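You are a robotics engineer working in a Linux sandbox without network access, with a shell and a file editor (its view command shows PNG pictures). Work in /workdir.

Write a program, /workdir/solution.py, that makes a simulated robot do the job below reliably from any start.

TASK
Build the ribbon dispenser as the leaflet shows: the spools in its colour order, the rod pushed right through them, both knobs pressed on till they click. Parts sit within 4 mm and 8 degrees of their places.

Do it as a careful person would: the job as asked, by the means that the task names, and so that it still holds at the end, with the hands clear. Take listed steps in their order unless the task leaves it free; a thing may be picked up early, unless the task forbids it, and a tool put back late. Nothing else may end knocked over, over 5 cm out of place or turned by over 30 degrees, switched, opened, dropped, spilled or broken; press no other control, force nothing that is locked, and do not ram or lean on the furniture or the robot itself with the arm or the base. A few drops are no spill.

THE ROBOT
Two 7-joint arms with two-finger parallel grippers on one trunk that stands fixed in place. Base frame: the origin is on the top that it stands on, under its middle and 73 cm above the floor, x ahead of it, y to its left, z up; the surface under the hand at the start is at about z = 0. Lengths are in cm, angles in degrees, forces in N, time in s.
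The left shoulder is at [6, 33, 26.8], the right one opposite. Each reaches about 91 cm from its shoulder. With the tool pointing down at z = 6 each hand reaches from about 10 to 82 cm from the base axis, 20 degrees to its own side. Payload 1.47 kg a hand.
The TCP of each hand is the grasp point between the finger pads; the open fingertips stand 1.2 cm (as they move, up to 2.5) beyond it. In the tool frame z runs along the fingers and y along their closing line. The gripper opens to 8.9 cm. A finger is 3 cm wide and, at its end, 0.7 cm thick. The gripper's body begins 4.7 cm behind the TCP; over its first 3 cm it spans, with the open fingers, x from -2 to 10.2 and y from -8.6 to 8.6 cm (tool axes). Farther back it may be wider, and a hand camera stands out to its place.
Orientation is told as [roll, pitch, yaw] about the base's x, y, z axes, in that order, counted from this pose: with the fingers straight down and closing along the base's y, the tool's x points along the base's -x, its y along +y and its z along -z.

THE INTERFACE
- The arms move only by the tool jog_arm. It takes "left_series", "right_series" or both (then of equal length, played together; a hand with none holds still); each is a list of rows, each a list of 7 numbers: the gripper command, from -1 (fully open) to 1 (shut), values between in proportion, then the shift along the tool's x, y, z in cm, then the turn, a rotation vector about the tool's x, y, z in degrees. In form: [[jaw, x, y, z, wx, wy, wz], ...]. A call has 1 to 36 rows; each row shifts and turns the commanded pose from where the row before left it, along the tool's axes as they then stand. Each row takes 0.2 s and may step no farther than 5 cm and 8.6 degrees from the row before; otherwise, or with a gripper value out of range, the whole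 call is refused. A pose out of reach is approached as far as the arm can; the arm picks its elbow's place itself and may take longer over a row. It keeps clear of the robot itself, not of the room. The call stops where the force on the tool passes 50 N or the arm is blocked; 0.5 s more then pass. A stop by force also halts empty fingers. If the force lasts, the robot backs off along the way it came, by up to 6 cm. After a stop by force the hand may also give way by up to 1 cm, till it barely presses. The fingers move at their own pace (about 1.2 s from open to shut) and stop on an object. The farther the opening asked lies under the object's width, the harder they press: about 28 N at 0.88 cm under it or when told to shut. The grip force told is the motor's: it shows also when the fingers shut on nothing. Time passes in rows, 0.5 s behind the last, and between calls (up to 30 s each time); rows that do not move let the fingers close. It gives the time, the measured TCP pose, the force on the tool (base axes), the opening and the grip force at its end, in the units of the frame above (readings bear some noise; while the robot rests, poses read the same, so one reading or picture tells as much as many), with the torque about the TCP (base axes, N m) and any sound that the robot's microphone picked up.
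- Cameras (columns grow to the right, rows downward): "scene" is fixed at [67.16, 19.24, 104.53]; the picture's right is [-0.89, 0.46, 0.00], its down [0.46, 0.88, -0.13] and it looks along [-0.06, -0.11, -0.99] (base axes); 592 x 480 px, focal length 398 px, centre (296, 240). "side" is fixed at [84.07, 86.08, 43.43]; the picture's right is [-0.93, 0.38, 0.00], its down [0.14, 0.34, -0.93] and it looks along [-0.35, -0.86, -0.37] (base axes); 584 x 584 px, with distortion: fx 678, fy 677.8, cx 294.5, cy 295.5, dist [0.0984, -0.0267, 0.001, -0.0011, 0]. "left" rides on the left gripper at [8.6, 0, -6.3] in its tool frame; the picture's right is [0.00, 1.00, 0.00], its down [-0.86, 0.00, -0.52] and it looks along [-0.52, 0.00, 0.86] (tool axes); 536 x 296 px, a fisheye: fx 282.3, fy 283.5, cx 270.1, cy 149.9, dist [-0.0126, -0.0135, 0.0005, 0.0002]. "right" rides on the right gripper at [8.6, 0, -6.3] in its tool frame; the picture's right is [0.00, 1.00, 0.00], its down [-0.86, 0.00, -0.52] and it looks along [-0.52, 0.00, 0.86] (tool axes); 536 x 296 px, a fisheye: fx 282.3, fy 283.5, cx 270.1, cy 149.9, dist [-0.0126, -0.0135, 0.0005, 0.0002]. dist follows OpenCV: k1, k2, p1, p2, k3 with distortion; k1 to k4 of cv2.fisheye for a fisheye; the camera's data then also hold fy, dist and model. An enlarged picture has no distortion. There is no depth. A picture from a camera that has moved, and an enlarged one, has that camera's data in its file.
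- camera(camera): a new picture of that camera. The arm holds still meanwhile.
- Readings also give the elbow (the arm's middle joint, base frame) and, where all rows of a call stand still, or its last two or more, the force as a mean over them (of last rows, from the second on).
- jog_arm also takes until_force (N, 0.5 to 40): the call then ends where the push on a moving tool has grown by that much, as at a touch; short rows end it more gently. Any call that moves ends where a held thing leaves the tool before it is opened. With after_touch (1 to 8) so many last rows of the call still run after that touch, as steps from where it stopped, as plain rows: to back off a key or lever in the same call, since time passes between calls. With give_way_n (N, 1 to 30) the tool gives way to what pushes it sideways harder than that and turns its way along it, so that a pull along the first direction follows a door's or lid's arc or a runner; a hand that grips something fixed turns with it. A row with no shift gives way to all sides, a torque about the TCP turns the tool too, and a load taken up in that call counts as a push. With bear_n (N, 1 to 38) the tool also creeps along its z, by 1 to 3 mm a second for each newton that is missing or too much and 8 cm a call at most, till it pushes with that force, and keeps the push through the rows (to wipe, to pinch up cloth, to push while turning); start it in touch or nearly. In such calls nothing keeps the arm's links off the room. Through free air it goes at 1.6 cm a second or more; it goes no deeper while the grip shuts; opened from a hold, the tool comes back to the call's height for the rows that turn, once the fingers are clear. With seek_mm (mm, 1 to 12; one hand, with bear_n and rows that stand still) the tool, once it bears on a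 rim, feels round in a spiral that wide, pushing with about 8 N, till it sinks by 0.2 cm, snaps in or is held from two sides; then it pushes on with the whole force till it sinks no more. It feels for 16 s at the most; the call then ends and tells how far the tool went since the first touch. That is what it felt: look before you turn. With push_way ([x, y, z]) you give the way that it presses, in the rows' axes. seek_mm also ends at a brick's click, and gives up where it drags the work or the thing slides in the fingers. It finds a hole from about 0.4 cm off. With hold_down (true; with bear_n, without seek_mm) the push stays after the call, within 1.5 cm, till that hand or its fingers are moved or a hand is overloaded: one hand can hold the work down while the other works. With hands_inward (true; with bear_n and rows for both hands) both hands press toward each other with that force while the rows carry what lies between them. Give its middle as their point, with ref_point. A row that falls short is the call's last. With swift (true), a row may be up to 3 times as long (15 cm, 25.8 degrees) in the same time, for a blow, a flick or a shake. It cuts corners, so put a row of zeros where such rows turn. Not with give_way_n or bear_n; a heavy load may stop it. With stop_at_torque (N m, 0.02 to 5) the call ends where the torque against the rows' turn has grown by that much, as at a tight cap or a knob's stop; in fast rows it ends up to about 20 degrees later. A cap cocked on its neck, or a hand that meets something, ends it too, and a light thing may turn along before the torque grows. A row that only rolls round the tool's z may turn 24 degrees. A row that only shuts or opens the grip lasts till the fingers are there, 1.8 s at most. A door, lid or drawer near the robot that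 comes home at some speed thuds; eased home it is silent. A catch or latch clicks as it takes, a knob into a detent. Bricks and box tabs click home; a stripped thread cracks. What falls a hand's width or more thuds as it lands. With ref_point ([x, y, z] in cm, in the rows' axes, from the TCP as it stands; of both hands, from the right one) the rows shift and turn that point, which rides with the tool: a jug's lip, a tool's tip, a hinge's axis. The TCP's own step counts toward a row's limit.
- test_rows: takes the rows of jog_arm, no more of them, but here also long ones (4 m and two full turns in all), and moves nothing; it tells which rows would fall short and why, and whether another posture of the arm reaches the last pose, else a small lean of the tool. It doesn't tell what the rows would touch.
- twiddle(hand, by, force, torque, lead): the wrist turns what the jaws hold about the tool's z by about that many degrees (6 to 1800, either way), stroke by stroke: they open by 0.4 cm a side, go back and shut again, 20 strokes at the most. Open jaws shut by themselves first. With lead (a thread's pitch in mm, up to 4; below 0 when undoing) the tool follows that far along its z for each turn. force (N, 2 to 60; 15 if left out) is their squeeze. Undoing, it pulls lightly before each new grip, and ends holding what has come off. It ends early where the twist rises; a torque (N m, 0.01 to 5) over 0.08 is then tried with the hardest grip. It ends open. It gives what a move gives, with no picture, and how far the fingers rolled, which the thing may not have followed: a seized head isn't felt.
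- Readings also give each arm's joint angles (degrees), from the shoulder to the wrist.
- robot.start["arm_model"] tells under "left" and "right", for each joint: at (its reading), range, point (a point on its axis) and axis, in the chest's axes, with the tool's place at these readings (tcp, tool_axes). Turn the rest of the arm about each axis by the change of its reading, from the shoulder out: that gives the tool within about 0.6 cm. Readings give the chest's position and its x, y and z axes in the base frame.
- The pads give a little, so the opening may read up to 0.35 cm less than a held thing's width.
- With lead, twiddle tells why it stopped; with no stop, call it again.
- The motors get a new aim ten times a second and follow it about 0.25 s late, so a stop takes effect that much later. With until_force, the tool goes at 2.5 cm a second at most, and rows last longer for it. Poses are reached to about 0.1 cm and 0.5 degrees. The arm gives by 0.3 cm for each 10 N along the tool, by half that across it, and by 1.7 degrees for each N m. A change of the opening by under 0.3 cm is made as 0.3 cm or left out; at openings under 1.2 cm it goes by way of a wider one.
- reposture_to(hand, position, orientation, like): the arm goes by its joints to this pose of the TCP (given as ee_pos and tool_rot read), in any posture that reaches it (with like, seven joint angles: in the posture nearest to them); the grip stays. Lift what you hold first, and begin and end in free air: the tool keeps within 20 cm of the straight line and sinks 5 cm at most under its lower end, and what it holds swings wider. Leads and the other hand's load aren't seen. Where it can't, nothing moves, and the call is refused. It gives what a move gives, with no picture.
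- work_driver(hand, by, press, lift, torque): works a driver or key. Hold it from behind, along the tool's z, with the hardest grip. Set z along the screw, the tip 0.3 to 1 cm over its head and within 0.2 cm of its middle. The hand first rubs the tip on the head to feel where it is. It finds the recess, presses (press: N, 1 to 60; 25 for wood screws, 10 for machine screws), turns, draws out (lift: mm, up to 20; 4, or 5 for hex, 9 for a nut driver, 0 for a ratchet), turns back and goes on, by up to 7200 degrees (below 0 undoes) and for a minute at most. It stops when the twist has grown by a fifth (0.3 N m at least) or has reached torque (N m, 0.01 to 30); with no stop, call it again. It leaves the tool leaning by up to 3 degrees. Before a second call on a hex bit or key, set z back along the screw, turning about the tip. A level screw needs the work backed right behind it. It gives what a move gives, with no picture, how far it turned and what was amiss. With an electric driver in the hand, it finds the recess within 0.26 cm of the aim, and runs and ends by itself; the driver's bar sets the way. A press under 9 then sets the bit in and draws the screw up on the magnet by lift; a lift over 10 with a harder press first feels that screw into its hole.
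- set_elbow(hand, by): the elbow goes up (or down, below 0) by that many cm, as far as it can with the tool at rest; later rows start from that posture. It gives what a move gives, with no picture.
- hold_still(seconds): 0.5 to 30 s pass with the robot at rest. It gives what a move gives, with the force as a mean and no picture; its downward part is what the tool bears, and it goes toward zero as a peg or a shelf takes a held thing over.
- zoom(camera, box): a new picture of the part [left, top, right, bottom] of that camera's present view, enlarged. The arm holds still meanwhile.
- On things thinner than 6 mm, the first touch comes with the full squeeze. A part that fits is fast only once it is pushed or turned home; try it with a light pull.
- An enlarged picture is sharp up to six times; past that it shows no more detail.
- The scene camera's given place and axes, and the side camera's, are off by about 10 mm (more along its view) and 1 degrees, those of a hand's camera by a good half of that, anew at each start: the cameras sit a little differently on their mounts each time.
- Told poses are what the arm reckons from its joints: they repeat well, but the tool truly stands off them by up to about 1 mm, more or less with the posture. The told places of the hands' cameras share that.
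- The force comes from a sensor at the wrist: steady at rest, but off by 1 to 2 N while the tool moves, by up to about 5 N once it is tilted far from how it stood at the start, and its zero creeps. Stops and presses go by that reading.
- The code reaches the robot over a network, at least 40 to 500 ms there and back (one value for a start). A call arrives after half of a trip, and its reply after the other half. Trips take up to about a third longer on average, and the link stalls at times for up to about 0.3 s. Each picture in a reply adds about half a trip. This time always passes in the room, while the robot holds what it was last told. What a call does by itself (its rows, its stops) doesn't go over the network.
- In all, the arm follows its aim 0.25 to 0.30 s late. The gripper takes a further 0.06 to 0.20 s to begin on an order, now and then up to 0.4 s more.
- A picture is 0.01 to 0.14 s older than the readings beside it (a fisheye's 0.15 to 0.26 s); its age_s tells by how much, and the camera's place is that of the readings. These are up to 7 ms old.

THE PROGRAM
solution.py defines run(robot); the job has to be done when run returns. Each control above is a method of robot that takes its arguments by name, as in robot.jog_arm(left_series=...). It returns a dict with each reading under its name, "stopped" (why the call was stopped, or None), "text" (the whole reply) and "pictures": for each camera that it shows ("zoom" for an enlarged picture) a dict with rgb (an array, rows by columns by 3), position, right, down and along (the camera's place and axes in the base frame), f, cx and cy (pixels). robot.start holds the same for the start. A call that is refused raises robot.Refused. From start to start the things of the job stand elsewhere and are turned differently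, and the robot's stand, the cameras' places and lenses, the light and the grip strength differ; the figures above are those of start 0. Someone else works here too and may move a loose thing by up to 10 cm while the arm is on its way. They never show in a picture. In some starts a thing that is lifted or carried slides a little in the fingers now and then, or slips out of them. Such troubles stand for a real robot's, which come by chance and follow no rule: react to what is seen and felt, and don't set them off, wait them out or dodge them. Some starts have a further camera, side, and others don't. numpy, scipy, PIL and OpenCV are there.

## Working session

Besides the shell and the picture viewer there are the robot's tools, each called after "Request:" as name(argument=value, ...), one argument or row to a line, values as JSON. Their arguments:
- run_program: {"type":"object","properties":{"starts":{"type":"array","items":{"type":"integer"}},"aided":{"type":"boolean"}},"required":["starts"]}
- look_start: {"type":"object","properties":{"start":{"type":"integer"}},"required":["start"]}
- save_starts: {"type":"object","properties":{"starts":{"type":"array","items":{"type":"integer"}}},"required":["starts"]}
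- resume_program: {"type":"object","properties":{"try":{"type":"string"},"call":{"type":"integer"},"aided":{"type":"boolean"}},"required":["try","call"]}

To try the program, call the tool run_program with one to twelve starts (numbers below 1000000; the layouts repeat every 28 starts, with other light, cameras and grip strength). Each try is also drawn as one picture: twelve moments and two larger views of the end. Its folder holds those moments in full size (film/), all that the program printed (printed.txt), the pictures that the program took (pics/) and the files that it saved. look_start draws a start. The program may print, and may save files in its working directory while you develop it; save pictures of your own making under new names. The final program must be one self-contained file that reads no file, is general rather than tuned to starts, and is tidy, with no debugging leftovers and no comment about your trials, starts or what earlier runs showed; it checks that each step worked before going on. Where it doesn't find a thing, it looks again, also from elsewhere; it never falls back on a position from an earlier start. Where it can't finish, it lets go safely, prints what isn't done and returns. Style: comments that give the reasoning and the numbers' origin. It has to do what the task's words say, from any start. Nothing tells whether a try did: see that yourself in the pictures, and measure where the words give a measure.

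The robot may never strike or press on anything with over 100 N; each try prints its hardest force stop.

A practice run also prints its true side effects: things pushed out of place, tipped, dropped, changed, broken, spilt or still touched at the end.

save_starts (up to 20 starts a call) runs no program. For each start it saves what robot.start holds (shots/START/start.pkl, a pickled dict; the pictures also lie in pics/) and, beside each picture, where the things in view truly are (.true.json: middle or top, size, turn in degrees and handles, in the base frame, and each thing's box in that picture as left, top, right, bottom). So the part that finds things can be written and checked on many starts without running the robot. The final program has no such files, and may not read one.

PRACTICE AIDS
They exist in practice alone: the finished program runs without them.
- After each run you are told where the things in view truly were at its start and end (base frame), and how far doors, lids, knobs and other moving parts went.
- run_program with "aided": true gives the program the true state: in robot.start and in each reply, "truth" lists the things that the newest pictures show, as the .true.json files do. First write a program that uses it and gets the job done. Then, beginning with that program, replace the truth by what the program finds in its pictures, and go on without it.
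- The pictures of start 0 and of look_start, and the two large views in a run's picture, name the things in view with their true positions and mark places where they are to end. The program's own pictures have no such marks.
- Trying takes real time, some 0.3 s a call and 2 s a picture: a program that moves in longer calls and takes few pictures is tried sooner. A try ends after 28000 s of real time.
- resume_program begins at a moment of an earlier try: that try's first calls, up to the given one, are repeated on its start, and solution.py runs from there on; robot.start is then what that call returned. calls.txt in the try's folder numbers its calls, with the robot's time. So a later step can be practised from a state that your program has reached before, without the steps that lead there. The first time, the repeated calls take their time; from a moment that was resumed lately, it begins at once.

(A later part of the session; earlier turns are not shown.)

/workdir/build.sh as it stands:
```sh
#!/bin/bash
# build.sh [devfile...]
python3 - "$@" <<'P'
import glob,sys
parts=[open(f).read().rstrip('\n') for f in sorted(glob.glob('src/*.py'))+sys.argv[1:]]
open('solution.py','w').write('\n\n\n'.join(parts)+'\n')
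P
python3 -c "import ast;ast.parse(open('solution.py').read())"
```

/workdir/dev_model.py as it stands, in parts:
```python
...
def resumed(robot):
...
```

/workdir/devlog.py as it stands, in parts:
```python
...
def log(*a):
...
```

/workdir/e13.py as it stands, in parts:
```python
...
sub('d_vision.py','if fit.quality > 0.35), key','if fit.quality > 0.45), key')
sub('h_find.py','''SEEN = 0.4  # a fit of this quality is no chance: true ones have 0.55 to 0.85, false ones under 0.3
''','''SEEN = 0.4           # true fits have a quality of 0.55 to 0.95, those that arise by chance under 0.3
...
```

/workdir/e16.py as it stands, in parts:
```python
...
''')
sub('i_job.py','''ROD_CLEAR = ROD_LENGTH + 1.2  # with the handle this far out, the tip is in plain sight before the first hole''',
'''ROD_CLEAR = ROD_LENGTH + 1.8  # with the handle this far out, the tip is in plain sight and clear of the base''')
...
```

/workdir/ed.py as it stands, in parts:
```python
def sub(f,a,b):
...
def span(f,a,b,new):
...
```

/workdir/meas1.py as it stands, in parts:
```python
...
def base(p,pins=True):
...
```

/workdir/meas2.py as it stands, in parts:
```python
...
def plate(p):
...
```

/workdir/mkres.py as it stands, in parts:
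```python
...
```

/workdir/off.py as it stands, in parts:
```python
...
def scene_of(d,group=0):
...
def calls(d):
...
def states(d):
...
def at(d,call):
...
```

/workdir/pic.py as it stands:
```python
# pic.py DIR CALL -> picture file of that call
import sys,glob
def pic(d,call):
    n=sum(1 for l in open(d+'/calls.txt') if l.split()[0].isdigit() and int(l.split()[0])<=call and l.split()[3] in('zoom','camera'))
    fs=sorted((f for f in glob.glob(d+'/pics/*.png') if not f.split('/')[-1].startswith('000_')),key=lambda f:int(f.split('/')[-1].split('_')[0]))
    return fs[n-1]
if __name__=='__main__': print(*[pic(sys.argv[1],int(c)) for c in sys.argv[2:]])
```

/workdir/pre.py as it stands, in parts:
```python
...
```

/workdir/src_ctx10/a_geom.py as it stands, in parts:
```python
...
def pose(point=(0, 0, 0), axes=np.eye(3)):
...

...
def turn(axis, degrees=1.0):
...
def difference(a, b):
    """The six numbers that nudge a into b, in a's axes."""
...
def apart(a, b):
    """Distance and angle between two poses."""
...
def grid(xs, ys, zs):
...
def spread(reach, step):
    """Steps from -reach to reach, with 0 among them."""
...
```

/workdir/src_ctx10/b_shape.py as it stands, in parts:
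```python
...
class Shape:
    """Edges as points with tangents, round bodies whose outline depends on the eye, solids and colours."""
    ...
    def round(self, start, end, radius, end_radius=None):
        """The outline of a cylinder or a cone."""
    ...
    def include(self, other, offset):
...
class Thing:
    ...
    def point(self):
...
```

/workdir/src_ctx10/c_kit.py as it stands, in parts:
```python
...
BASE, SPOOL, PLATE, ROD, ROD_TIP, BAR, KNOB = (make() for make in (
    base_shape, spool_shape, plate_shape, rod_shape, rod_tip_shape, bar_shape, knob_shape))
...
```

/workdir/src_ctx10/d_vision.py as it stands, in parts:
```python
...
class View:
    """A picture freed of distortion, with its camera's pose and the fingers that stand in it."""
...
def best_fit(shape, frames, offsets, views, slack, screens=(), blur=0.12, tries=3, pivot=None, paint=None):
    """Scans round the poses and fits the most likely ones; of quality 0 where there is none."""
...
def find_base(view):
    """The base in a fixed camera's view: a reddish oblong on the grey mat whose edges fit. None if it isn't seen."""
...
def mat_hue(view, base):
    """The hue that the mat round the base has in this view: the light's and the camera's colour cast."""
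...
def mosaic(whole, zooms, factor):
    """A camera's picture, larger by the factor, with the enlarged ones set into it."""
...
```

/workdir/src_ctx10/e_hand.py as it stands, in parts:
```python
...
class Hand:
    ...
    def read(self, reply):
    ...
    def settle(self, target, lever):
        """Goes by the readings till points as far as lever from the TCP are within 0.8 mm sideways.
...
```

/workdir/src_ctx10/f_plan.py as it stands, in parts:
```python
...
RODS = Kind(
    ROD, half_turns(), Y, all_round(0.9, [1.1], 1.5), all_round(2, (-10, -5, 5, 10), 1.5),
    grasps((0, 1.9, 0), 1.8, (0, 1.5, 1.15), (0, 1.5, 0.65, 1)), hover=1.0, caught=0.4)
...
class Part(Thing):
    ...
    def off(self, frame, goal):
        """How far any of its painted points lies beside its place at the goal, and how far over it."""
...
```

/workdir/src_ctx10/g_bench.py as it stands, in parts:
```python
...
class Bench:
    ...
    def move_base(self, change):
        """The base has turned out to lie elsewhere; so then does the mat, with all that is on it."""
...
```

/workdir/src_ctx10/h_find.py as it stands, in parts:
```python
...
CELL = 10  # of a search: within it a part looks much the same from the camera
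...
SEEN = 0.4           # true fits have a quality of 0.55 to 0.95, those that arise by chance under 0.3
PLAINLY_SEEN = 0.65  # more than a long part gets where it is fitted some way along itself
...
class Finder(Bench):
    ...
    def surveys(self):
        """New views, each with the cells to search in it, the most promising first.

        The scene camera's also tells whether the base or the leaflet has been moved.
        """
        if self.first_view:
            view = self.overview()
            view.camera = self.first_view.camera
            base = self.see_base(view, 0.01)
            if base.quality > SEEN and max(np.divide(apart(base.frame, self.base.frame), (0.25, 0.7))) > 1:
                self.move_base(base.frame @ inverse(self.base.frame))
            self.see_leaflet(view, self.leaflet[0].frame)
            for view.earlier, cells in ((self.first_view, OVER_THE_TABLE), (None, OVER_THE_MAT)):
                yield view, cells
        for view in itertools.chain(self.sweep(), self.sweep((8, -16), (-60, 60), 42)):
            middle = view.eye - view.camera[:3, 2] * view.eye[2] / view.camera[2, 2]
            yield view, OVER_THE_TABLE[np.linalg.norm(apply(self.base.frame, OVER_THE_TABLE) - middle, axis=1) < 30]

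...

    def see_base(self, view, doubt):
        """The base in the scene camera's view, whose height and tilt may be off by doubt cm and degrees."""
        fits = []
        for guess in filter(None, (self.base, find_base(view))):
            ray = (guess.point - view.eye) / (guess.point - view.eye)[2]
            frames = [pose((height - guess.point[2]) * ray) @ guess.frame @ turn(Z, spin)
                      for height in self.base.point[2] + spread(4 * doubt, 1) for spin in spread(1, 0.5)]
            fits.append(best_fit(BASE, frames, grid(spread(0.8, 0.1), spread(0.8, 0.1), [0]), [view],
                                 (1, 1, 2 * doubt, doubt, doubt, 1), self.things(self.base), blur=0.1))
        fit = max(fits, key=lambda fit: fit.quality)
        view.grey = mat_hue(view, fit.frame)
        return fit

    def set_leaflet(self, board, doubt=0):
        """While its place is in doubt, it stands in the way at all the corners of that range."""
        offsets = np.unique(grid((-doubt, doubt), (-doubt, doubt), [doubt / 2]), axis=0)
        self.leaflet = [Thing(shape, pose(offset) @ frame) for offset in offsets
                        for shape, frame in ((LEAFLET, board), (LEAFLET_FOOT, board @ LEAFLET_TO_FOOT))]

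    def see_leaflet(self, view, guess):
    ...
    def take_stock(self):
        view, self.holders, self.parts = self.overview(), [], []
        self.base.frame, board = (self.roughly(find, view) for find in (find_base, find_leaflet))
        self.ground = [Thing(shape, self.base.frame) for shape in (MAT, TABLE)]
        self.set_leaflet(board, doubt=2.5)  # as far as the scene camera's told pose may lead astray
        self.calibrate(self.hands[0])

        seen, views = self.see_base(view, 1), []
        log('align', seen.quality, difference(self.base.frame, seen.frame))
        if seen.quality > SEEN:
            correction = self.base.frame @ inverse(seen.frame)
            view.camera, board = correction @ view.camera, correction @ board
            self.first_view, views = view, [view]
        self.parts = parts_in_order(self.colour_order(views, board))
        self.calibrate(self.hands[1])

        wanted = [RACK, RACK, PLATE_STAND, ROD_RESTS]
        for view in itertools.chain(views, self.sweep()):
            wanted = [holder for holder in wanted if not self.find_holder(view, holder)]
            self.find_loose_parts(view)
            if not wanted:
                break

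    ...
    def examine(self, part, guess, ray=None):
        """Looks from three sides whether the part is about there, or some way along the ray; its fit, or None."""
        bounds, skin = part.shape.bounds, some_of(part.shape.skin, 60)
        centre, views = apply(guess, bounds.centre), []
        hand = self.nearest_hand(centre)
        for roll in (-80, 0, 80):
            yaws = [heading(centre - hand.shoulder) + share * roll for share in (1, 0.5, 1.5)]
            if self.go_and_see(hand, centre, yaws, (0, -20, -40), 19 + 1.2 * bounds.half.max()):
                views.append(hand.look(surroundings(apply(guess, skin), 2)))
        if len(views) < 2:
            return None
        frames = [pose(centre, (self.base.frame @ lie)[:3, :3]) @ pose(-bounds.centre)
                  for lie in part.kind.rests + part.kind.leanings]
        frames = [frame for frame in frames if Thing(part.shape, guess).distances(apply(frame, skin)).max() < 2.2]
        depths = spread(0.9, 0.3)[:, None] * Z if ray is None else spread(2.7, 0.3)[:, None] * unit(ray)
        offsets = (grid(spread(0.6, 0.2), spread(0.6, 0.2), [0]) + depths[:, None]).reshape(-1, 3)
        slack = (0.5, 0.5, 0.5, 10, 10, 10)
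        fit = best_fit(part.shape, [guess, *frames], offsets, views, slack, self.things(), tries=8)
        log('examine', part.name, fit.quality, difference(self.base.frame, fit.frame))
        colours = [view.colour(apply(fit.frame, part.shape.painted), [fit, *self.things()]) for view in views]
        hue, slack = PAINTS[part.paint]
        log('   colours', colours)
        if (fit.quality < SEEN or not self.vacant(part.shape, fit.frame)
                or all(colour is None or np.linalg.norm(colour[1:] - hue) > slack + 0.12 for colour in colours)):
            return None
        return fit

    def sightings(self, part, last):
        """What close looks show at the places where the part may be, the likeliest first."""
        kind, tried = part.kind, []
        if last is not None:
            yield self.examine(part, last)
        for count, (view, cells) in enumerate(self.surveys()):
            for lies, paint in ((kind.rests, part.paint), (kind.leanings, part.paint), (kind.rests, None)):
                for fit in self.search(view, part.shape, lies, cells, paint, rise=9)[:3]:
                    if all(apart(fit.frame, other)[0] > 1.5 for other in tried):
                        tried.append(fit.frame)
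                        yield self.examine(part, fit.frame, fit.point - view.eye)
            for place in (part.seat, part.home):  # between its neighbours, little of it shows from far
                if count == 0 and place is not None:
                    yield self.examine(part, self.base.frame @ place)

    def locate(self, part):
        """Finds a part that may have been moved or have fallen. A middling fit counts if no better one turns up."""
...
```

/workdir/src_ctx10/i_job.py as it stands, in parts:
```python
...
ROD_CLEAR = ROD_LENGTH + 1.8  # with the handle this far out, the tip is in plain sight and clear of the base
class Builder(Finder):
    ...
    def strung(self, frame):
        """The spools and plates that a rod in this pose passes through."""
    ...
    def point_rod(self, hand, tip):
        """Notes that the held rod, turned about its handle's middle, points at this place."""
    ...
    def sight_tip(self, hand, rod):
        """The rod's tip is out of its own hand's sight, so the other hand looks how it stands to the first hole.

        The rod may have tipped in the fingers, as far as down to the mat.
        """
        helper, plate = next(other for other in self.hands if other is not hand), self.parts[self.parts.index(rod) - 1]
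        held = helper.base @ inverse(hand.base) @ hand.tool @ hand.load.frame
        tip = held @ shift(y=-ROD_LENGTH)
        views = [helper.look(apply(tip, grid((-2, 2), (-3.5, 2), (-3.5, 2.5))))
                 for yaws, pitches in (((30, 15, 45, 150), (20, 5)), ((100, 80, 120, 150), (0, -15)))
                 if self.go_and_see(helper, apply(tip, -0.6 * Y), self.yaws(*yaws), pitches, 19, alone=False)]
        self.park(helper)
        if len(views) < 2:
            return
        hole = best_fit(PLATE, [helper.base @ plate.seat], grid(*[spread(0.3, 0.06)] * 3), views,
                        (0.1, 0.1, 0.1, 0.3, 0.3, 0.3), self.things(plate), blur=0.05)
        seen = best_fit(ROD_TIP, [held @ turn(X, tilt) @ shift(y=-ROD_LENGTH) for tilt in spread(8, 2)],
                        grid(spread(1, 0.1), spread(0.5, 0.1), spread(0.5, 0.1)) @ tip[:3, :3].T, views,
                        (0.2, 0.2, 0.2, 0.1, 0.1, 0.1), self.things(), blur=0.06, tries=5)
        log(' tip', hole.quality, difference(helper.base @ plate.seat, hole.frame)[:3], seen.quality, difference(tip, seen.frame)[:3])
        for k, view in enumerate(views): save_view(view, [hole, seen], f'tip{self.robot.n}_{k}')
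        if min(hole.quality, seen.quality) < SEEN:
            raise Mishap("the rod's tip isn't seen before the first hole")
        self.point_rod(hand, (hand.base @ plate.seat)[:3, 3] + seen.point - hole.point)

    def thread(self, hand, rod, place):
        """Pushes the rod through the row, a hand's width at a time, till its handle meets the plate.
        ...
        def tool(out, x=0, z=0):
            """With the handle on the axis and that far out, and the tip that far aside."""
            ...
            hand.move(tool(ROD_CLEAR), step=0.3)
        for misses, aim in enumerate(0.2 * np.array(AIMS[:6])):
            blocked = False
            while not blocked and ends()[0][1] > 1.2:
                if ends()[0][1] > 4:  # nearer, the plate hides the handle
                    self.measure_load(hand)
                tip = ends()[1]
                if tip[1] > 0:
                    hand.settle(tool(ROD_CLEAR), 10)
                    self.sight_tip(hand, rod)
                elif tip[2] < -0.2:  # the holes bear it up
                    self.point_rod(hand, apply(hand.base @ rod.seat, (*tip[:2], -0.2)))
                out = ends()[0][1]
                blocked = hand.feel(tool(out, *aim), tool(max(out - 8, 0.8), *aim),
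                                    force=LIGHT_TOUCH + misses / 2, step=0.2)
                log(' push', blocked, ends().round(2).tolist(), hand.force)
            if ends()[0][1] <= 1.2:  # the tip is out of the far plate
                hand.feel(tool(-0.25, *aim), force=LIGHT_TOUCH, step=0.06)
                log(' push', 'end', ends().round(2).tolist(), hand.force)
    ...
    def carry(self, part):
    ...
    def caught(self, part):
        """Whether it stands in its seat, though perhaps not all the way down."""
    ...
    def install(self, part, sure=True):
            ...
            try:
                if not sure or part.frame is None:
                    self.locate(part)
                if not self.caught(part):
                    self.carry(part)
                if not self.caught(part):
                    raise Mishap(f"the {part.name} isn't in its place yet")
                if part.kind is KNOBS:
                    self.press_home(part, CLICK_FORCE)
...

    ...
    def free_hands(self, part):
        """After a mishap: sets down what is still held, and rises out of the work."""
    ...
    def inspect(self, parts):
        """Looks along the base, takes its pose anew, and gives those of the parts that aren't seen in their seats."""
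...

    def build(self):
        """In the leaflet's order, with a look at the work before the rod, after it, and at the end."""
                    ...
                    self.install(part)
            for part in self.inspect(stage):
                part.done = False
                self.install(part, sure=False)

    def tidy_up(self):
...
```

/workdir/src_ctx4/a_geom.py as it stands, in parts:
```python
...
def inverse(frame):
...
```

```bash
cd /workdir && cat src/b_shape.py; cat > e17.py <<'E'
from ed import sub
sub('i_job.py', '''        The rod may have tipped in the fingers, as far as down to the mat.
        """''', '''        The rod may have tipped in the fingers, as far as down to the mat. Gives how far the tip was from its aim.
        """''')
sub('i_job.py', '''        if len(views) < 2:
            return
        hole =''', '''        if len(views) < 2:
            return 0
        hole =''')
sub('i_job.py', '''        self.point_rod(hand, (hand.base @ plate.seat)[:3, 3] + seen.point - hole.point)
''', '''        self.point_rod(hand, (hand.base @ plate.seat)[:3, 3] + seen.point - hole.point)
        return apart(seen.frame, tip)[0]
''')
sub('i_job.py', '''                    hand.settle(tool(ROD_CLEAR), 10)
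                    self.sight_tip(hand, rod)
''', '''                    for _ in range(3):  # a large correction is checked once it is made
                        hand.settle(tool(ROD_CLEAR), 10)
                        if self.sight_tip(hand, rod) < 0.8:
                            break
''')
sub('h_find.py', '''        if last is not None:
            yield self.examine(part, last)
        for count, (view, cells) in enumerate(self.surveys()):
''', '''        for count, (view, cells) in enumerate(self.surveys()):
            if count == 0 and last is not None:
                yield self.examine(part, last)
''')
sub('h_find.py', '''            base = self.see_base(view, 0.01)
''', '''            base = self.see_base(view, 0.01)
            log('survey', base.quality, difference(self.base.frame, base.frame))
''')
sub('i_job.py', '''                    self.locate(part)
                if not self.caught(part):
                    self.carry(part)
''', '''                    self.locate(part)
                    if part.kind is RODS and not self.strung(part.frame):  # it may have knocked a part askew
                        self.mend(self.parts[:self.parts.index(part)])
                if not self.caught(part):
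                    self.carry(part)
''')
sub('i_job.py', '''    def build(self):''', '''    def mend(self, parts):
        """Puts those of the parts in anew that aren't in their seats."""
        try:
            doubtful = self.inspect(parts)
        except (Mishap, self.robot.Refused) as mishap:
            print(f"Looking again: {mishap}")
            next(self.surveys())
            doubtful = self.inspect(parts)
        for part in doubtful:
            part.done = False
            self.install(part, sure=False)

    def build(self):''')
sub('i_job.py', '''            for part in self.inspect(stage):
                part.done = False
                self.install(part, sure=False)
''', '''            self.mend(stage)
''')
E
python3 e17.py; grep -h " tip " runs/039_*/log.txt runs/037_*/log.txt | cut -c1-120 | head -50
```

```text
# --------------------------------------------------------------------------------------------------
# Shapes: the edges that a camera can see of a thing, and the solids that hide edges or stand in the way
# --------------------------------------------------------------------------------------------------

class Solid:
    """A box along its thing's axes or, with an axis (0, 1, 2), the cylinder that fills that box."""

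    def __init__(self, low, high, axis=None):
        self.centre, self.half = np.add(low, high) / 2, np.abs(np.subtract(high, low)) / 2
        self.axis, self.across = axis, [i for i in range(3) if i != axis]

    def distance(self, points):
        offset = points - self.centre
        excess = np.abs(offset) - self.half
        if self.axis is not None:
            radial = np.linalg.norm(offset[:, self.across], axis=1) - self.half[self.across[0]]
            excess = np.c_[excess[:, self.axis], radial]
        return np.linalg.norm(np.maximum(excess, 0), axis=1) + np.minimum(excess.max(1), 0)

    def hides(self, points, eye):
        """Which rays from the points to the eye cross the solid, shrunk so that its own edges stay in sight."""
        start, ray, half = points - self.centre, eye - points + 1e-9, self.half - 0.02
        planes = np.stack([(-half - start) / ray, (half - start) / ray])
        enter, leave = np.maximum(planes.min(0).max(1), 0), np.minimum(planes.max(0).min(1), 1)
        if self.axis is not None:
            start, ray = start[:, self.across], ray[:, self.across]
            a, b, c = (ray ** 2).sum(1), (start * ray).sum(1), (start ** 2).sum(1) - half[self.across[0]] ** 2
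            root = np.sqrt(np.maximum(b * b - a * c, 0))
            enter, leave = np.maximum(enter, (-b - root) / a), np.minimum(leave, (-b + root) / a)
        return leave > enter

    def skin(self, spacing):
        """Points on the surface."""
        steps = [np.linspace(-1, 1, int(np.ceil(2 * half / spacing)) + 1) for half in self.half]
        points = grid(*steps)
        points = points[np.abs(points).max(1) > 0.999]
        if self.axis is not None:
            square = points[:, self.across]
            points[:, self.across] = unit(square) * np.abs(square).max(1, keepdims=True)
        return self.centre + points * self.half


class Shape:
    """Edges as points with tangents, round bodies whose outline depends on the eye, solids and colours."""

    def __init__(self, spacing=0.4, most=100):
        self.spacing, self.most = spacing, most  # of the points on an edge
        self.sharp, self.rounds, self.solids = [], [], []
        self.paint, self.painted = None, np.zeros((0, 3))

    def _stations(self, length):
        count = np.clip(round(length / self.spacing), 2, self.most)
        return (np.arange(count)[:, None] + 0.5) / count

    def _line(self, start, end):
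        span = np.subtract(end, start)
        points = start + self._stations(np.linalg.norm(span)) * span
        return points, np.tile(unit(span), (len(points), 1))

    def lines(self, *corners):
        self.sharp += [self._line(start, end) for start, end in zip(corners, corners[1:])]

    def rectangle(self, x0, x1, y0, y1, z):
        self.lines((x0, y0, z), (x1, y0, z), (x1, y1, z), (x0, y1, z), (x0, y0, z))

    def circle(self, centre, axis, radius, sweep=360):
        """A circle about Y or Z, or its part from +X on (about Y: over the top). Small ones are sampled densely."""
        other = np.abs(np.cross(axis, X))
        angle = self._stations(np.radians(sweep) * max(radius, 0.9)) * np.radians(sweep)
        self.sharp.append((centre + radius * (np.cos(angle) * X + np.sin(angle) * other),
                           np.cos(angle) * other - np.sin(angle) * X))

    def round(self, start, end, radius, end_radius=None):
        """The outline of a cylinder or a cone."""
        self.rounds.append((start, end, radius, radius if end_radius is None else end_radius))

    def solid(self, low, high, axis=None):
        self.solids.append(Solid(low, high, axis))
        return self

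    def block(self, low, high):
        """A solid with the outline of its top."""
        self.rectangle(low[0], high[0], low[1], high[1], high[2])
        return self.solid(low, high)

    def include(self, other, offset):
        self.sharp += [(points + offset, tangents) for points, tangents in other.sharp]
        self.rounds += [(start + offset, end + offset, *radii) for start, end, *radii in other.rounds]
        for solid in other.solids:
            self.solid(solid.centre - solid.half + offset, solid.centre + solid.half + offset, solid.axis)

    def edges(self, eye):
        found = list(self.sharp)
        for start, end, radius, end_radius in self.rounds:
            axis, length = unit(end - start), np.linalg.norm(end - start)
            along = (eye - start) @ axis
            out = eye - start - along * axis
            ratio = (radius + (end_radius - radius) * along / length) / np.linalg.norm(out)
            for side in (-1, 1) if abs(ratio) < 1 else ():
                normal = ratio * unit(out) + side * np.sqrt(1 - ratio ** 2) * np.cross(axis, unit(out))
                found.append(self._line(start + radius * normal, end + end_radius * normal))
        return [np.vstack(column) for column in zip(*found)]

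    def skin(self):
        return np.vstack([solid.skin(np.clip(np.median(solid.half) / 3.5, 0.4, 1.2)) for solid in self.solids])

    def bounds(self):
        return Solid(np.min([solid.centre - solid.half for solid in self.solids], axis=0),
                     np.max([solid.centre + solid.half for solid in self.solids], axis=0))


class Thing:
    """A shape at a pose."""

    def __init__(self, shape, frame):
        self.shape, self.frame = shape, frame

    @property
    def point(self):
        return self.frame[:3, 3]

    def distances(self, points):
        local = apply(inverse(self.frame), points)
        return np.min([solid.distance(local) for solid in self.shape.solids], axis=0)

    def distance(self, points, upto=2.0):
        """How near the nearest of the points comes, if nearer than upto."""
        bounds = self.shape.bounds
        near = points[(np.abs(apply(inverse(self.frame), points) - bounds.centre) < bounds.half + upto).all(1)]
        return min(upto, self.distances(near).min()) if len(near) else upto

    def hides(self, points, eye):
        back = inverse(self.frame)
        local, eye = apply(back, points), apply(back, eye)
        hidden = self.shape.bounds.hides(local, eye)
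        if hidden.any():
            hidden[hidden] = np.any([solid.hides(local[hidden], eye) for solid in self.shape.solids], axis=0)
        return hidden
 tip 0.78 [ 0.03 -0.07 -0.05] 0.65 [-0.03  0.01 -0.16]
 tip 0.75 [ 0.02 -0.13 -0.05] 0.26 [ 0.01  0.57 -2.07]
 tip 0.69 [ 0.02 -0.12 -0.07] 0.15 [-0.1   0.14 -2.09]
 tip 0.78 [ 0.01 -0.12 -0.05] 0.13 [ 0.25 -0.03 -1.99]
 tip 0.76 [-0.   -0.14 -0.1 ] 0.13 [ 0.54  0.17 -1.8 ]
 tip 0.79 [ 0.01 -0.11 -0.04] 0.19 [ 0.55  0.09 -1.63]
 tip 0.58 [ 0.   -0.12 -0.1 ] 0.17 [ 0.29  0.   -2.06]
 tip 0.06 [ 0.13 -0.21 -0.34] 0.58 [ 0.08 -0.22 -0.21]
 tip 0.06 [ 0.16 -0.18 -0.25] 0.57 [ 0.27 -0.2  -0.35]
 tip 0.05 [ 0.15 -0.25 -0.25] 0.58 [ 0.28 -0.19 -0.52]
 tip 0.06 [ 0.06 -0.3  -0.23] 0.56 [ 0.28 -0.2  -0.65]
 tip 0.78 [-0.01 -0.01 -0.01] 0.62 [-0.08 -0.13 -0.02]
 tip 0.79 [-0.01 -0.02 -0.04] 0.67 [-0.   -0.02 -0.15]
 tip 0.73 [-0.04  0.    0.  ] 0.58 [-0.01  0.1   0.02]
 tip 0.78 [-0.02  0.04 -0.01] 0.66 [-0.09 -0.09  0.08]
 tip 0.77 [-0.04  0.01 -0.  ] 0.68 [-0.03 -0.13 -0.06]
 tip 0.69 [-0.02 -0.02 -0.  ] 0.65 [-0.02  0.   -0.11]
 tip 0.71 [ 0.01  0.04 -0.01] 0.6 [-0.07  0.18  0.58]
 tip 0.76 [-0.04 -0.01 -0.02] 0.56 [-0.1  -0.09  0.48]
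 tip 0.77 [ 0.03 -0.   -0.04] 0.72 [-0.03  0.02 -0.14]
 tip 0.74 [0.05 0.03 0.01] 0.65 [ 0.01  0.02 -0.2 ]
 tip 0.77 [-0.    0.04  0.01] 0.65 [ 0.08 -0.01 -0.04]
 tip 0.73 [-0.1  -0.02 -0.03] 0.6 [-0.08  0.25 -0.1 ]
 tip 0.8 [-0.04 -0.05 -0.06] 0.67 [-0.09 -0.16 -0.13]
 tip 0.72 [-0.03 -0.06 -0.03] 0.61 [-0.09 -0.2   0.03]
 tip 0.66 [ 0.04 -0.01  0.01] 0.66 [0.31 0.09 0.24]
 tip 0.73 [-0.02  0.07 -0.03] 0.61 [0.07 0.06 0.64]
 tip 0.73 [-0.07  0.07 -0.03] 0.63 [0.02 0.07 0.16]
 tip 0.76 [-0.01  0.   -0.01] 0.71 [-0.17  0.1   0.24]
```

```bash
cd /workdir && cat > t44.py <<'E'
exec(open('off.py').read())
import time
def groups(d):
    js=sorted(glob.glob(d+'/pics/*.json'),key=lambda j:int(j.split('/')[-1].split('_')[0])); js=[j for j in js if 'true' not in j]
    return len([j for j in js if 'scene' in j])-1
def scene_calls(d): return [int(l.split()[0]) for l in open(d+'/calls.txt') if l.split()[0].isdigit() and l.split()[3]=='camera' and 'scene' in l]
def see_work(self, view):
    work, seated = Shape(), [part for part in self.parts if part.done]
    for shape, offset in [(BASE, 0 * Z), *[(part.shape, part.seat[:3, 3]) for part in seated]]:
        work.include(shape, offset)
    out=[]
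    slack=(1, 1, 0.02, 0.01, 0.01, 1)
    guess=self.base.frame
    for reach, spin, step in ((0.8,1,0.1),(24,12,0.4)):
        t=time.time()
        frames = [guess @ turn(Z, s) for s in spread(spin, 5*step)]
        fit=best_fit(work, frames, grid(spread(reach, step), spread(reach, step), [0]), [view], slack, self.leaflet, blur=max(step*0.75,0.1), tries=6)
        out.append((fit,time.time()-t))
    return out
for d in sys.argv[1:]:
    S=states(d)
    print(d, groups(d), open(d+'/calls.txt').readlines()[3][:100])
    for g in range(1,groups(d)):
        w,z=scene_of(d,g)
        # call number of this overview
        L=[l.split() for l in open(d+'/calls.txt') if l.split()[0].isdigit()]
        C=[int(L[i][0]) for i in range(len(L)-9) if L[i][3].startswith('camera') and all(x[3].startswith('zoom') for x in L[i+1:i+10])]
        n=max(m for m in S if m<C[g]); b,_,_=at(d,n)
        view=View(mosaic(w,z,3),b.scene_cam)
        f=b.see_base(view,0.01)
        print('  ',g,C[g],sum(p.done for p in b.parts),'old',round(f.quality,2),difference(b.base.frame,f.frame)[[0,1,5]].round(2), *[(round(float(f.quality),2),difference(b.base.frame,f.frame)[[0,1,5]].round(2).tolist(),round(t,1)) for f,t in see_work(b,view)],flush=True)
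E
timeout 550 python3 t44.py runs/039_start2818 runs/039_start2873 runs/039_start282* 2>&1 | tail -50
```

```text
runs/039_start2818 2 4 5.5 s jog_arm

   1 1024 12 old 0.34 [ -1.49 -10.74   4.6 ] (0.11, [-0.85, -0.08, 0.97], 2.2) (0.74, [0.05, -18.93, 4.72], 9.4)
runs/039_start2873 5 4 5.6 s jog_arm

   1 89 0 old 0.84 [-0.    0.   -0.04] (0.84, [-0.0, -0.01, -0.04], 0.2) (0.84, [-0.0, 0.0, -0.05], 2.0)
   2 109 0 old 0.84 [-0.    0.   -0.04] (0.84, [-0.0, -0.01, -0.04], 0.2) (0.84, [-0.0, 0.0, -0.05], 1.9)
   3 129 0 old 0.84 [-0.    0.   -0.06] (0.84, [-0.0, -0.01, -0.05], 0.2) (0.84, [-0.0, -0.0, -0.05], 1.8)
   4 609 16 old 0.57 [-0.11 -0.02 -0.07] (0.7, [-0.13, -0.01, -0.14], 2.8) (0.7, [-0.13, -0.01, -0.13], 9.2)
runs/039_start2820 1 4 5.3 s jog_arm

runs/039_start2821 1 4 6.2 s jog_arm

runs/039_start2822 1 4 6.0 s jog_arm

runs/039_start2823 1 4 5.5 s jog_arm

runs/039_start2824 1 4 5.1 s jog_arm

runs/039_start2825 1 4 6.1 s jog_arm
```

```bash
cd /workdir && cat > e18.py <<'E'
from ed import sub, span
span('h_find.py', '''            base = self.see_base(view, 0.01)''', '''            self.see_leaflet(view, self.leaflet[0].frame)''', '''            self.track_base(view)
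''')
span('h_find.py', '''    def see_base(self''', '''    def set_leaflet(''', '''    def see_base(self, view):
        """The base in the scene camera's view, whose told height and tilt may be off."""
        fits = []
        for guess in filter(None, (self.base, find_base(view))):
            ray = (guess.point - view.eye) / (guess.point - view.eye)[2]
            frames = [pose((height - guess.point[2]) * ray) @ guess.frame @ turn(Z, spin)
                      for height in self.base.point[2] + spread(4, 1) for spin in spread(1, 0.5)]
            fits.append(best_fit(BASE, frames, grid(spread(0.8, 0.1), spread(0.8, 0.1), [0]), [view],
                                 (1, 1, 2, 1, 1, 1), self.leaflet, blur=0.1))
        fit = max(fits, key=lambda fit: fit.quality)
        view.grey = mat_hue(view, fit.frame)
        return fit

    def track_base(self, view):
        """Notes if the mat has been pushed: the base, with all that sits on it, is looked for near by, then farther."""
        work, fits = Shape(), []
        for shape, offset in [(BASE, 0 * Z), *[(part.shape, part.seat[:3, 3]) for part in self.parts if part.done]]:
            work.include(shape, offset)
        for cells, reach, step, spin in (([0], 0.8, 0.1, 1), (spread(20, CELL), CELL / 2, 0.4, 12)):
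            frames = [pose(cell) @ self.base.frame @ turn(Z, angle)
                      for cell in grid(cells, cells, [0]) for angle in spread(spin, 5 * step)]
            fits.append(best_fit(work, frames, grid(spread(reach, step), spread(reach, step), [0]), [view],
                                 (1, 1, 0.02, 0.01, 0.01, 1), self.leaflet, blur=0.8 * step, tries=5))
            if fits[-1].quality > PLAINLY_SEEN:
                break
        fit = max(fits, key=lambda fit: fit.quality)
        log('survey', fit.quality, difference(self.base.frame, fit.frame))
        if fit.quality > SEEN and max(np.divide(apart(fit.frame, self.base.frame), (0.25, 0.7))) > 1:
            self.move_base(fit.frame @ inverse(self.base.frame))
        view.grey = mat_hue(view, self.base.frame)

''')
sub('h_find.py', 'self.see_base(view, 1)', 'self.see_base(view)')
E
python3 e18.py
cat > t44.py <<'E'
exec(open('off.py').read())
import time,resource
np.set_printoptions(suppress=True, precision=2, linewidth=250)
for d in sys.argv[1:]:
    L=[l.split() for l in open(d+'/calls.txt') if l.split()[0].isdigit()]
    C=[int(L[i][0]) for i in range(len(L)-9) if L[i][3].startswith('camera') and all(x[3].startswith('zoom') for x in L[i+1:i+10])]
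    if len(C)<2: continue
    S=states(d)
    for g in range(1,len(C)):
        w,z=scene_of(d,g)
        n=max(m for m in S if m<C[g]); b,_,_=at(d,n)
        if b.scene_cam is None: continue
        view=View(mosaic(w,z,3),b.scene_cam); t=time.time()
        print(d,C[g],sum(p.done for p in b.parts),end=' ')
        b.track_base(view); print('      ',round(time.time()-t,1),resource.getrusage(0).ru_maxrss//1000,flush=True)
E
timeout 570 python3 t44.py runs/039_* runs/037_* runs/035_* runs/031_* 2>&1 | paste - - | cut -c1-170
```

```text
runs/039_start2818 1024 12 survey 0.7359940634170594 [  0.05 -18.93  -0.    -0.    -0.     4.72]	       22.2 305
runs/039_start2873 89 0 survey 0.8419700288639356 [-0.   -0.01 -0.   -0.   -0.   -0.04]	       0.3 331
runs/039_start2873 109 0 survey 0.8421881029305814 [-0.   -0.01 -0.   -0.   -0.   -0.04]	       0.3 331
runs/039_start2873 129 0 survey 0.8413012444242839 [-0.   -0.01 -0.   -0.    0.   -0.04]	       0.3 331
runs/039_start2873 609 16 survey 0.7015219025942975 [-0.13 -0.01 -0.    0.   -0.   -0.14]	       2.8 331
runs/037_start2803 279 3 survey 0.7899053697402536 [-0.18 -0.06  0.    0.    0.   -0.21]	       0.6 331
runs/037_start2803 408 4 survey 0.7815684429584995 [-0.17 -0.04  0.    0.    0.   -0.22]	       0.8 331
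runs/037_start2806 138 0 survey 0.8856419909799197 [-0.03  0.02 -0.   -0.   -0.   -0.07]	       0.3 331
runs/037_start2813 269 4 survey 0.7752675516512869 [0.07 0.   0.   0.   0.   0.05]	       0.8 331
runs/037_start2817 95 0 survey 0.8157676083257117 [-0.    0.02 -0.   -0.    0.   -0.02]	       0.3 331
runs/037_start2817 115 0 survey 0.8120580308726622 [-0.    0.02 -0.   -0.    0.   -0.01]	       0.3 331
runs/037_start2817 135 0 survey 0.8143566913730722 [-0.    0.01 -0.   -0.    0.   -0.02]	       0.3 331
runs/037_start2817 155 0 survey 0.8145367471230733 [-0.    0.01 -0.   -0.    0.   -0.02]	       0.4 331
runs/037_start2817 175 0 survey 0.8153832400576063 [-0.    0.01 -0.   -0.    0.   -0.02]	       0.3 331
runs/037_start2817 195 0 survey 0.8145910456702629 [-0.    0.01 -0.   -0.    0.   -0.02]	       0.3 331
runs/037_start2817 915 16 survey 0.6436007307052354 [ 0.05  0.03 -0.   -0.   -0.    0.1 ]	       27.9 331
runs/037_start2817 935 16 survey 0.6346274191789879 [ 0.06  0.03 -0.   -0.   -0.    0.02]	       27.6 331
runs/035_start2019 468 9 survey 0.7491966366304852 [ 0.1  -0.03  0.01  0.    0.    0.18]	       1.8 378
runs/035_start2031 144 1 survey 0.8026086884378129 [ 0.09 -0.02 -0.    0.   -0.    0.02]	       0.4 378
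runs/035_start2061 95 0 survey 0.8208987786410202 [-0.    0.08 -0.   -0.    0.   -0.06]	       0.3 378
runs/035_start2061 115 0 survey 0.8202695749654489 [-0.    0.07 -0.   -0.    0.   -0.05]	       0.3 378
runs/035_start2061 699 12 survey 0.6023691389874264 [-0.21 -0.05 -0.   -0.   -0.   -0.43]	       23.1 378
runs/035_start2061 719 12 survey 0.5682531329566187 [-0.2   0.08 -0.   -0.   -0.   -0.44]	       22.9 378
runs/035_start2089 95 0 survey 0.8043724837861749 [-0.  0.  0. -0.  0.  0.]	       0.3 378
runs/035_start2089 114 0 survey 0.807646666082029 [-0. -0.  0. -0.  0. -0.]	       0.3 378
runs/035_start2089 601 16 survey 0.6439107928632164 [-0.09 -0.01  0.    0.   -0.   -0.18]	       28.9 378
runs/035_start2117 108 0 survey 0.8445335790784015 [ 0.   -0.    0.    0.   -0.    0.01]	       0.3 378
runs/035_start2117 128 0 survey 0.8533975350923187 [-0.  0. -0.  0. -0.  0.]	       0.3 378
runs/035_start2117 147 0 survey 0.8562167190992849 [ 0.   -0.   -0.   -0.   -0.    0.01]	       0.3 378
runs/035_start2117 631 16 survey 0.6956255319866101 [-0.11  0.02 -0.    0.   -0.   -0.48]	       3.0 378
runs/035_start2117 651 16 survey 0.6816563524231143 [-0.06  0.1  -0.    0.   -0.   -0.23]	       3.0 378
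runs/035_start2117 671 16 survey 0.6763585296858363 [-0.07  0.11 -0.01 -0.   -0.   -0.16]	       3.0 378
runs/031_start1038 524 14 survey 0.6877403607002798 [-0.1  -0.06 -0.    0.   -0.    0.15]	       2.7 378
runs/031_start1040 209 2 survey 0.828583428532357 [ 0.04  0.03  0.   -0.    0.   -0.04]	       0.6 378
runs/031_start1040 331 3 survey 0.8256814402592869 [ 0.04  0.04  0.    0.    0.   -0.03]	       0.7 378
Traceback (most recent call last):	  File "/workdir/t44.py", line 11, in <module>
```

```bash
cd /workdir && grep -n -A32 "== rod 0" runs/039_start2818/log.txt | cut -c1-200; sed -n 476,505p runs/039_start2818/calls.txt | tr '\n' ';'
```

```text
229:== rod 0 call 484 t 748.2
230- off rod 12.88 -1.7
231-plan rod left 3.58 (([-0.02, -0.  ,  0.  ]), (-66.8074639909395)) (([ 0., -0.,  0.]), (-60.38111202613196)) 1537 2
232-measure rod 0.85 [53.96 10.77  3.08] [ 0.06  0.05 -0.    0.    0.    0.28]
233- at False [-0.02  0.02  0.07  0.2   0.08 -0.07] [-0.6  0.3  0.3]
234- grip 1.75 [-0.4  0.3  0.7]
235- load 0.63 [-0.03 -0.01  0.   -0.    0.    0.08] 1.75
236-  repostured right [32.3 20.3  7.3 93.9 -0.1 80.8 16.8] [ 65.6  23.2 -32.8  93.6  13.2  82.4   7.1] [ 15.   -20.02  52.01]
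237-  repostured right [ 65.6  32.6 -18.5  86.6  13.   69.2 -32.7] [ 50.2  31.2   1.6  87.2   1.8  67.9 -25.6] [ 18.5  -17.79  49.19]
238- tip 0.75 [ 0.02 -0.13 -0.05] 0.26 [ 0.01  0.57 -2.07]
239- push True [[0.04, 29.04, -0.02], [0.01, 1.14, -0.06]] [-0.3  0.4  0. ]
240- load 0.62 [-0.01 -0.    0.   -0.    0.    0.01] 1.75
241-  repostured right [35.5 20.7  3.4 93.3  1.  81.3 15.8] [ 64.7  23.6 -32.1  93.   13.   82.7   7. ] [ 15.3  -19.9   51.91]
242-  repostured right [ 64.4  32.5 -17.2  86.4  12.5  69.4 -32.5] [ 49.9  31.5   1.6  86.3   2.   68.8 -26. ] [ 18.6 -17.8  49. ]
243- tip 0.69 [ 0.02 -0.12 -0.07] 0.15 [-0.1   0.14 -2.09]
244- push True [[0.01, 29.04, -0.01], [-0.02, 1.14, -0.0]] [-0.6  0.5  0.4]
245- load 0.61 [-0. -0.  0. -0. -0.  0.] 1.75
246-  repostured right [35.8 20.7  3.1 93.5  1.3 81.1 15.7] [ 64.8  23.6 -32.   93.1  13.2  82.7   7.1] [ 15.32 -19.9   51.91]
247-  repostured right [ 65.1  32.6 -17.8  86.7  12.5  68.9 -32.6] [ 50.1  31.4   1.6  87.    1.6  67.8 -25.9] [ 18.5  -17.71  49.09]
248- tip 0.78 [ 0.01 -0.12 -0.05] 0.13 [ 0.25 -0.03 -1.99]
249- push True [[0.03, 29.06, 0.01], [0.05, 1.16, 0.16]] [-0.3  0.5  0. ]
250- load 0.63 [-0.    0.    0.   -0.   -0.    0.04] 1.75
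251-  repostured right [35.5 20.3  3.2 93.6  1.3 81.  15.5] [ 65.1  23.4 -32.6  93.2  13.4  82.3   6.7] [ 15.21 -19.99  51.89]
252-  repostured right [ 65.   32.7 -17.9  86.1  12.7  69.6 -32.6] [ 50.1  31.5   1.6  86.2   1.8  68.7 -25.8] [ 18.61 -17.7   49.  ]
253- tip 0.76 [-0.   -0.14 -0.1 ] 0.13 [ 0.54  0.17 -1.8 ]
254- push True [[-0.08, 29.04, 0.04], [-0.08, 1.14, -0.1]] [-0.1  0.7 -0.1]
255- load 0.62 [ 0.01 -0.    0.   -0.   -0.    0.02] 1.75
256-  repostured right [35.7 20.7  3.  93.4  1.3 81.  15.4] [ 64.4  23.8 -31.9  92.7  13.1  82.7   6.8] [ 15.4 -19.8  51.8]
257-  repostured right [ 65.2  32.6 -18.   86.7  12.5  68.8 -32.5] [ 50.   31.4   1.8  87.    1.4  67.7 -25.7] [ 18.61 -17.81  49.09]
258- tip 0.79 [ 0.01 -0.11 -0.04] 0.19 [ 0.55  0.09 -1.63]
259- push True [[0.04, 29.02, 0.02], [-0.16, 1.12, -0.02]] [-0.1  0.4 -0.1]
260- load 0.62 [-0.   -0.    0.    0.   -0.   -0.01] 1.75
261-  repostured right [35.6 20.6  3.2 93.3  1.2 81.3 15.7] [ 64.7  23.8 -32.   92.7  13.2  82.9   7. ] [ 15.31 -19.8   51.79]
476 740.1 s jog_arm;477 741.3 s hold_still;478 741.4 s zoom;479 743.6 s jog_arm;480 744.7 s hold_still;481 744.9 s zoom;482 747.1 s jog_arm;483 748.2 s hold_still;484 748.3 s zoom;485 753.6 s jog_arm;486 756.0 s jog_arm;487 757.2 s hold_still;488 757.3 s zoom;489 760.1 s jog_arm;490 761.4 s jog_arm;491 763.2 s jog_arm;492 764.9 s jog_arm;493 769.7 s jog_arm;494 772.4 s jog_arm;495 773.8 s jog_arm;496 775.0 s hold_still;497 775.1 s zoom;498 776.1 s jog_arm;499 777.9 s jog_arm;500 779.8 s jog_arm;501 782.6 s jog_arm;502 785.1 s jog_arm;503 786.1 s jog_arm;504 787.1 s jog_arm;505 788.1 s jog_arm;
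```

```bash
cd /workdir && cat > dev_res.py <<'E'
def run(robot):
    b = resumed(robot)
    hand, rod = b.hands[0], b.parts[12]
    b.away.add(b.hands[1])
    try:
        b.thread(hand, rod, hand.tool)
        log('threaded')
    except Mishap as m:
        log('MISHAP', m)
    b.free_hands(rod)
    b.install(rod, sure=False)
    b.build(); b.tidy_up()
    log('END', b.robot.n, b.robot.t, [h.clicks for h in b.hands])
E
python3 mkres.py runs/039_start2818 497; ./build.sh devlog.py dev_model.py dev_res.py
```

```text
(no output)
```

Request:
resume_program(
  try="039_start2818",
  call=497,
)

```text
start 2818: the program ran to its end; ended at 1404 s after 415 calls; force stops 0; side effects: none; picture: runs/040_start2818/film.png
truly, at the start (base frame, cm): dispenser end plate middle [44.0, -32.0, 4.7], turned 90.0 degrees; dispenser end plate middle [44.0, -26.0, 4.7], turned 90.0 degrees; red ribbon spool middle [57.2, -24.8, 4.0], turned 90.0 degrees; orange ribbon spool middle [57.3, 25.0, 4.0], turned 90.0 degrees; yellow ribbon spool middle [57.2, -33.2, 4.0], turned 90.0 degrees; green ribbon spool middle [57.3, 16.6, 4.0], turned 90.0 degrees; teal ribbon spool middle [57.2, -20.6, 4.0], turned 90.0 degrees; blue ribbon spool middle [57.3, 33.4, 4.0], turned 90.0 degrees; purple ribbon spool middle [57.2, -37.4, 4.0], turned 90.0 degrees; pink ribbon spool middle [57.3, 29.2, 4.0], turned 90.0 degrees; white ribbon spool middle [57.2, -29.0, 4.0], turned 90.0 degrees; black ribbon spool middle [57.3, 20.8, 4.0], turned 90.0 degrees; dispenser rod middle [53.9, -2.1, 3.1], turned 90.0 degrees; ribbon guide bar middle [60.0, -2.0, 1.6], turned 90.0 degrees; push-on knob middle [48.0, 20.0, 2.0], turned 90.0 degrees; push-on knob middle [48.0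, 27.0, 2.0], turned 90.0 degrees
truly, at the end (base frame, cm): dispenser end plate middle [41.0, -14.8, 4.9], turned 90.0 degrees; dispenser end plate middle [41.1, 10.7, 4.9], turned 90.0 degrees; red ribbon spool middle [40.9, -12.7, 4.8], turned 90.0 degrees; orange ribbon spool middle [40.9, -10.4, 4.8], turned 90.0 degrees; yellow ribbon spool middle [40.9, -8.0, 4.8], turned 90.0 degrees; green ribbon spool middle [41.0, -5.6, 4.8], turned 90.0 degrees; teal ribbon spool middle [40.9, -3.3, 4.8], turned 90.0 degrees; blue ribbon spool middle [40.9, -0.9, 4.8], turned 90.0 degrees; purple ribbon spool middle [40.9, 1.4, 4.8], turned 90.0 degrees; pink ribbon spool middle [41.0, 3.9, 4.8], turned 90.0 degrees; white ribbon spool middle [41.0, 6.2, 4.8], turned 89.0 degrees; black ribbon spool middle [41.1, 8.5, 4.8], turned 90.0 degrees; dispenser rod middle [41.1, -1.6, 4.6], turned 90.0 degrees; ribbon guide bar middle [46.2, -2.1, 4.1], turned 90.0 degrees; push-on knob middle [46.3, 8.4, 5.5], turned 75.0 degrees; push-on knob middle [46.2, -12.6, 5.5], turned 45.0 degrees
```

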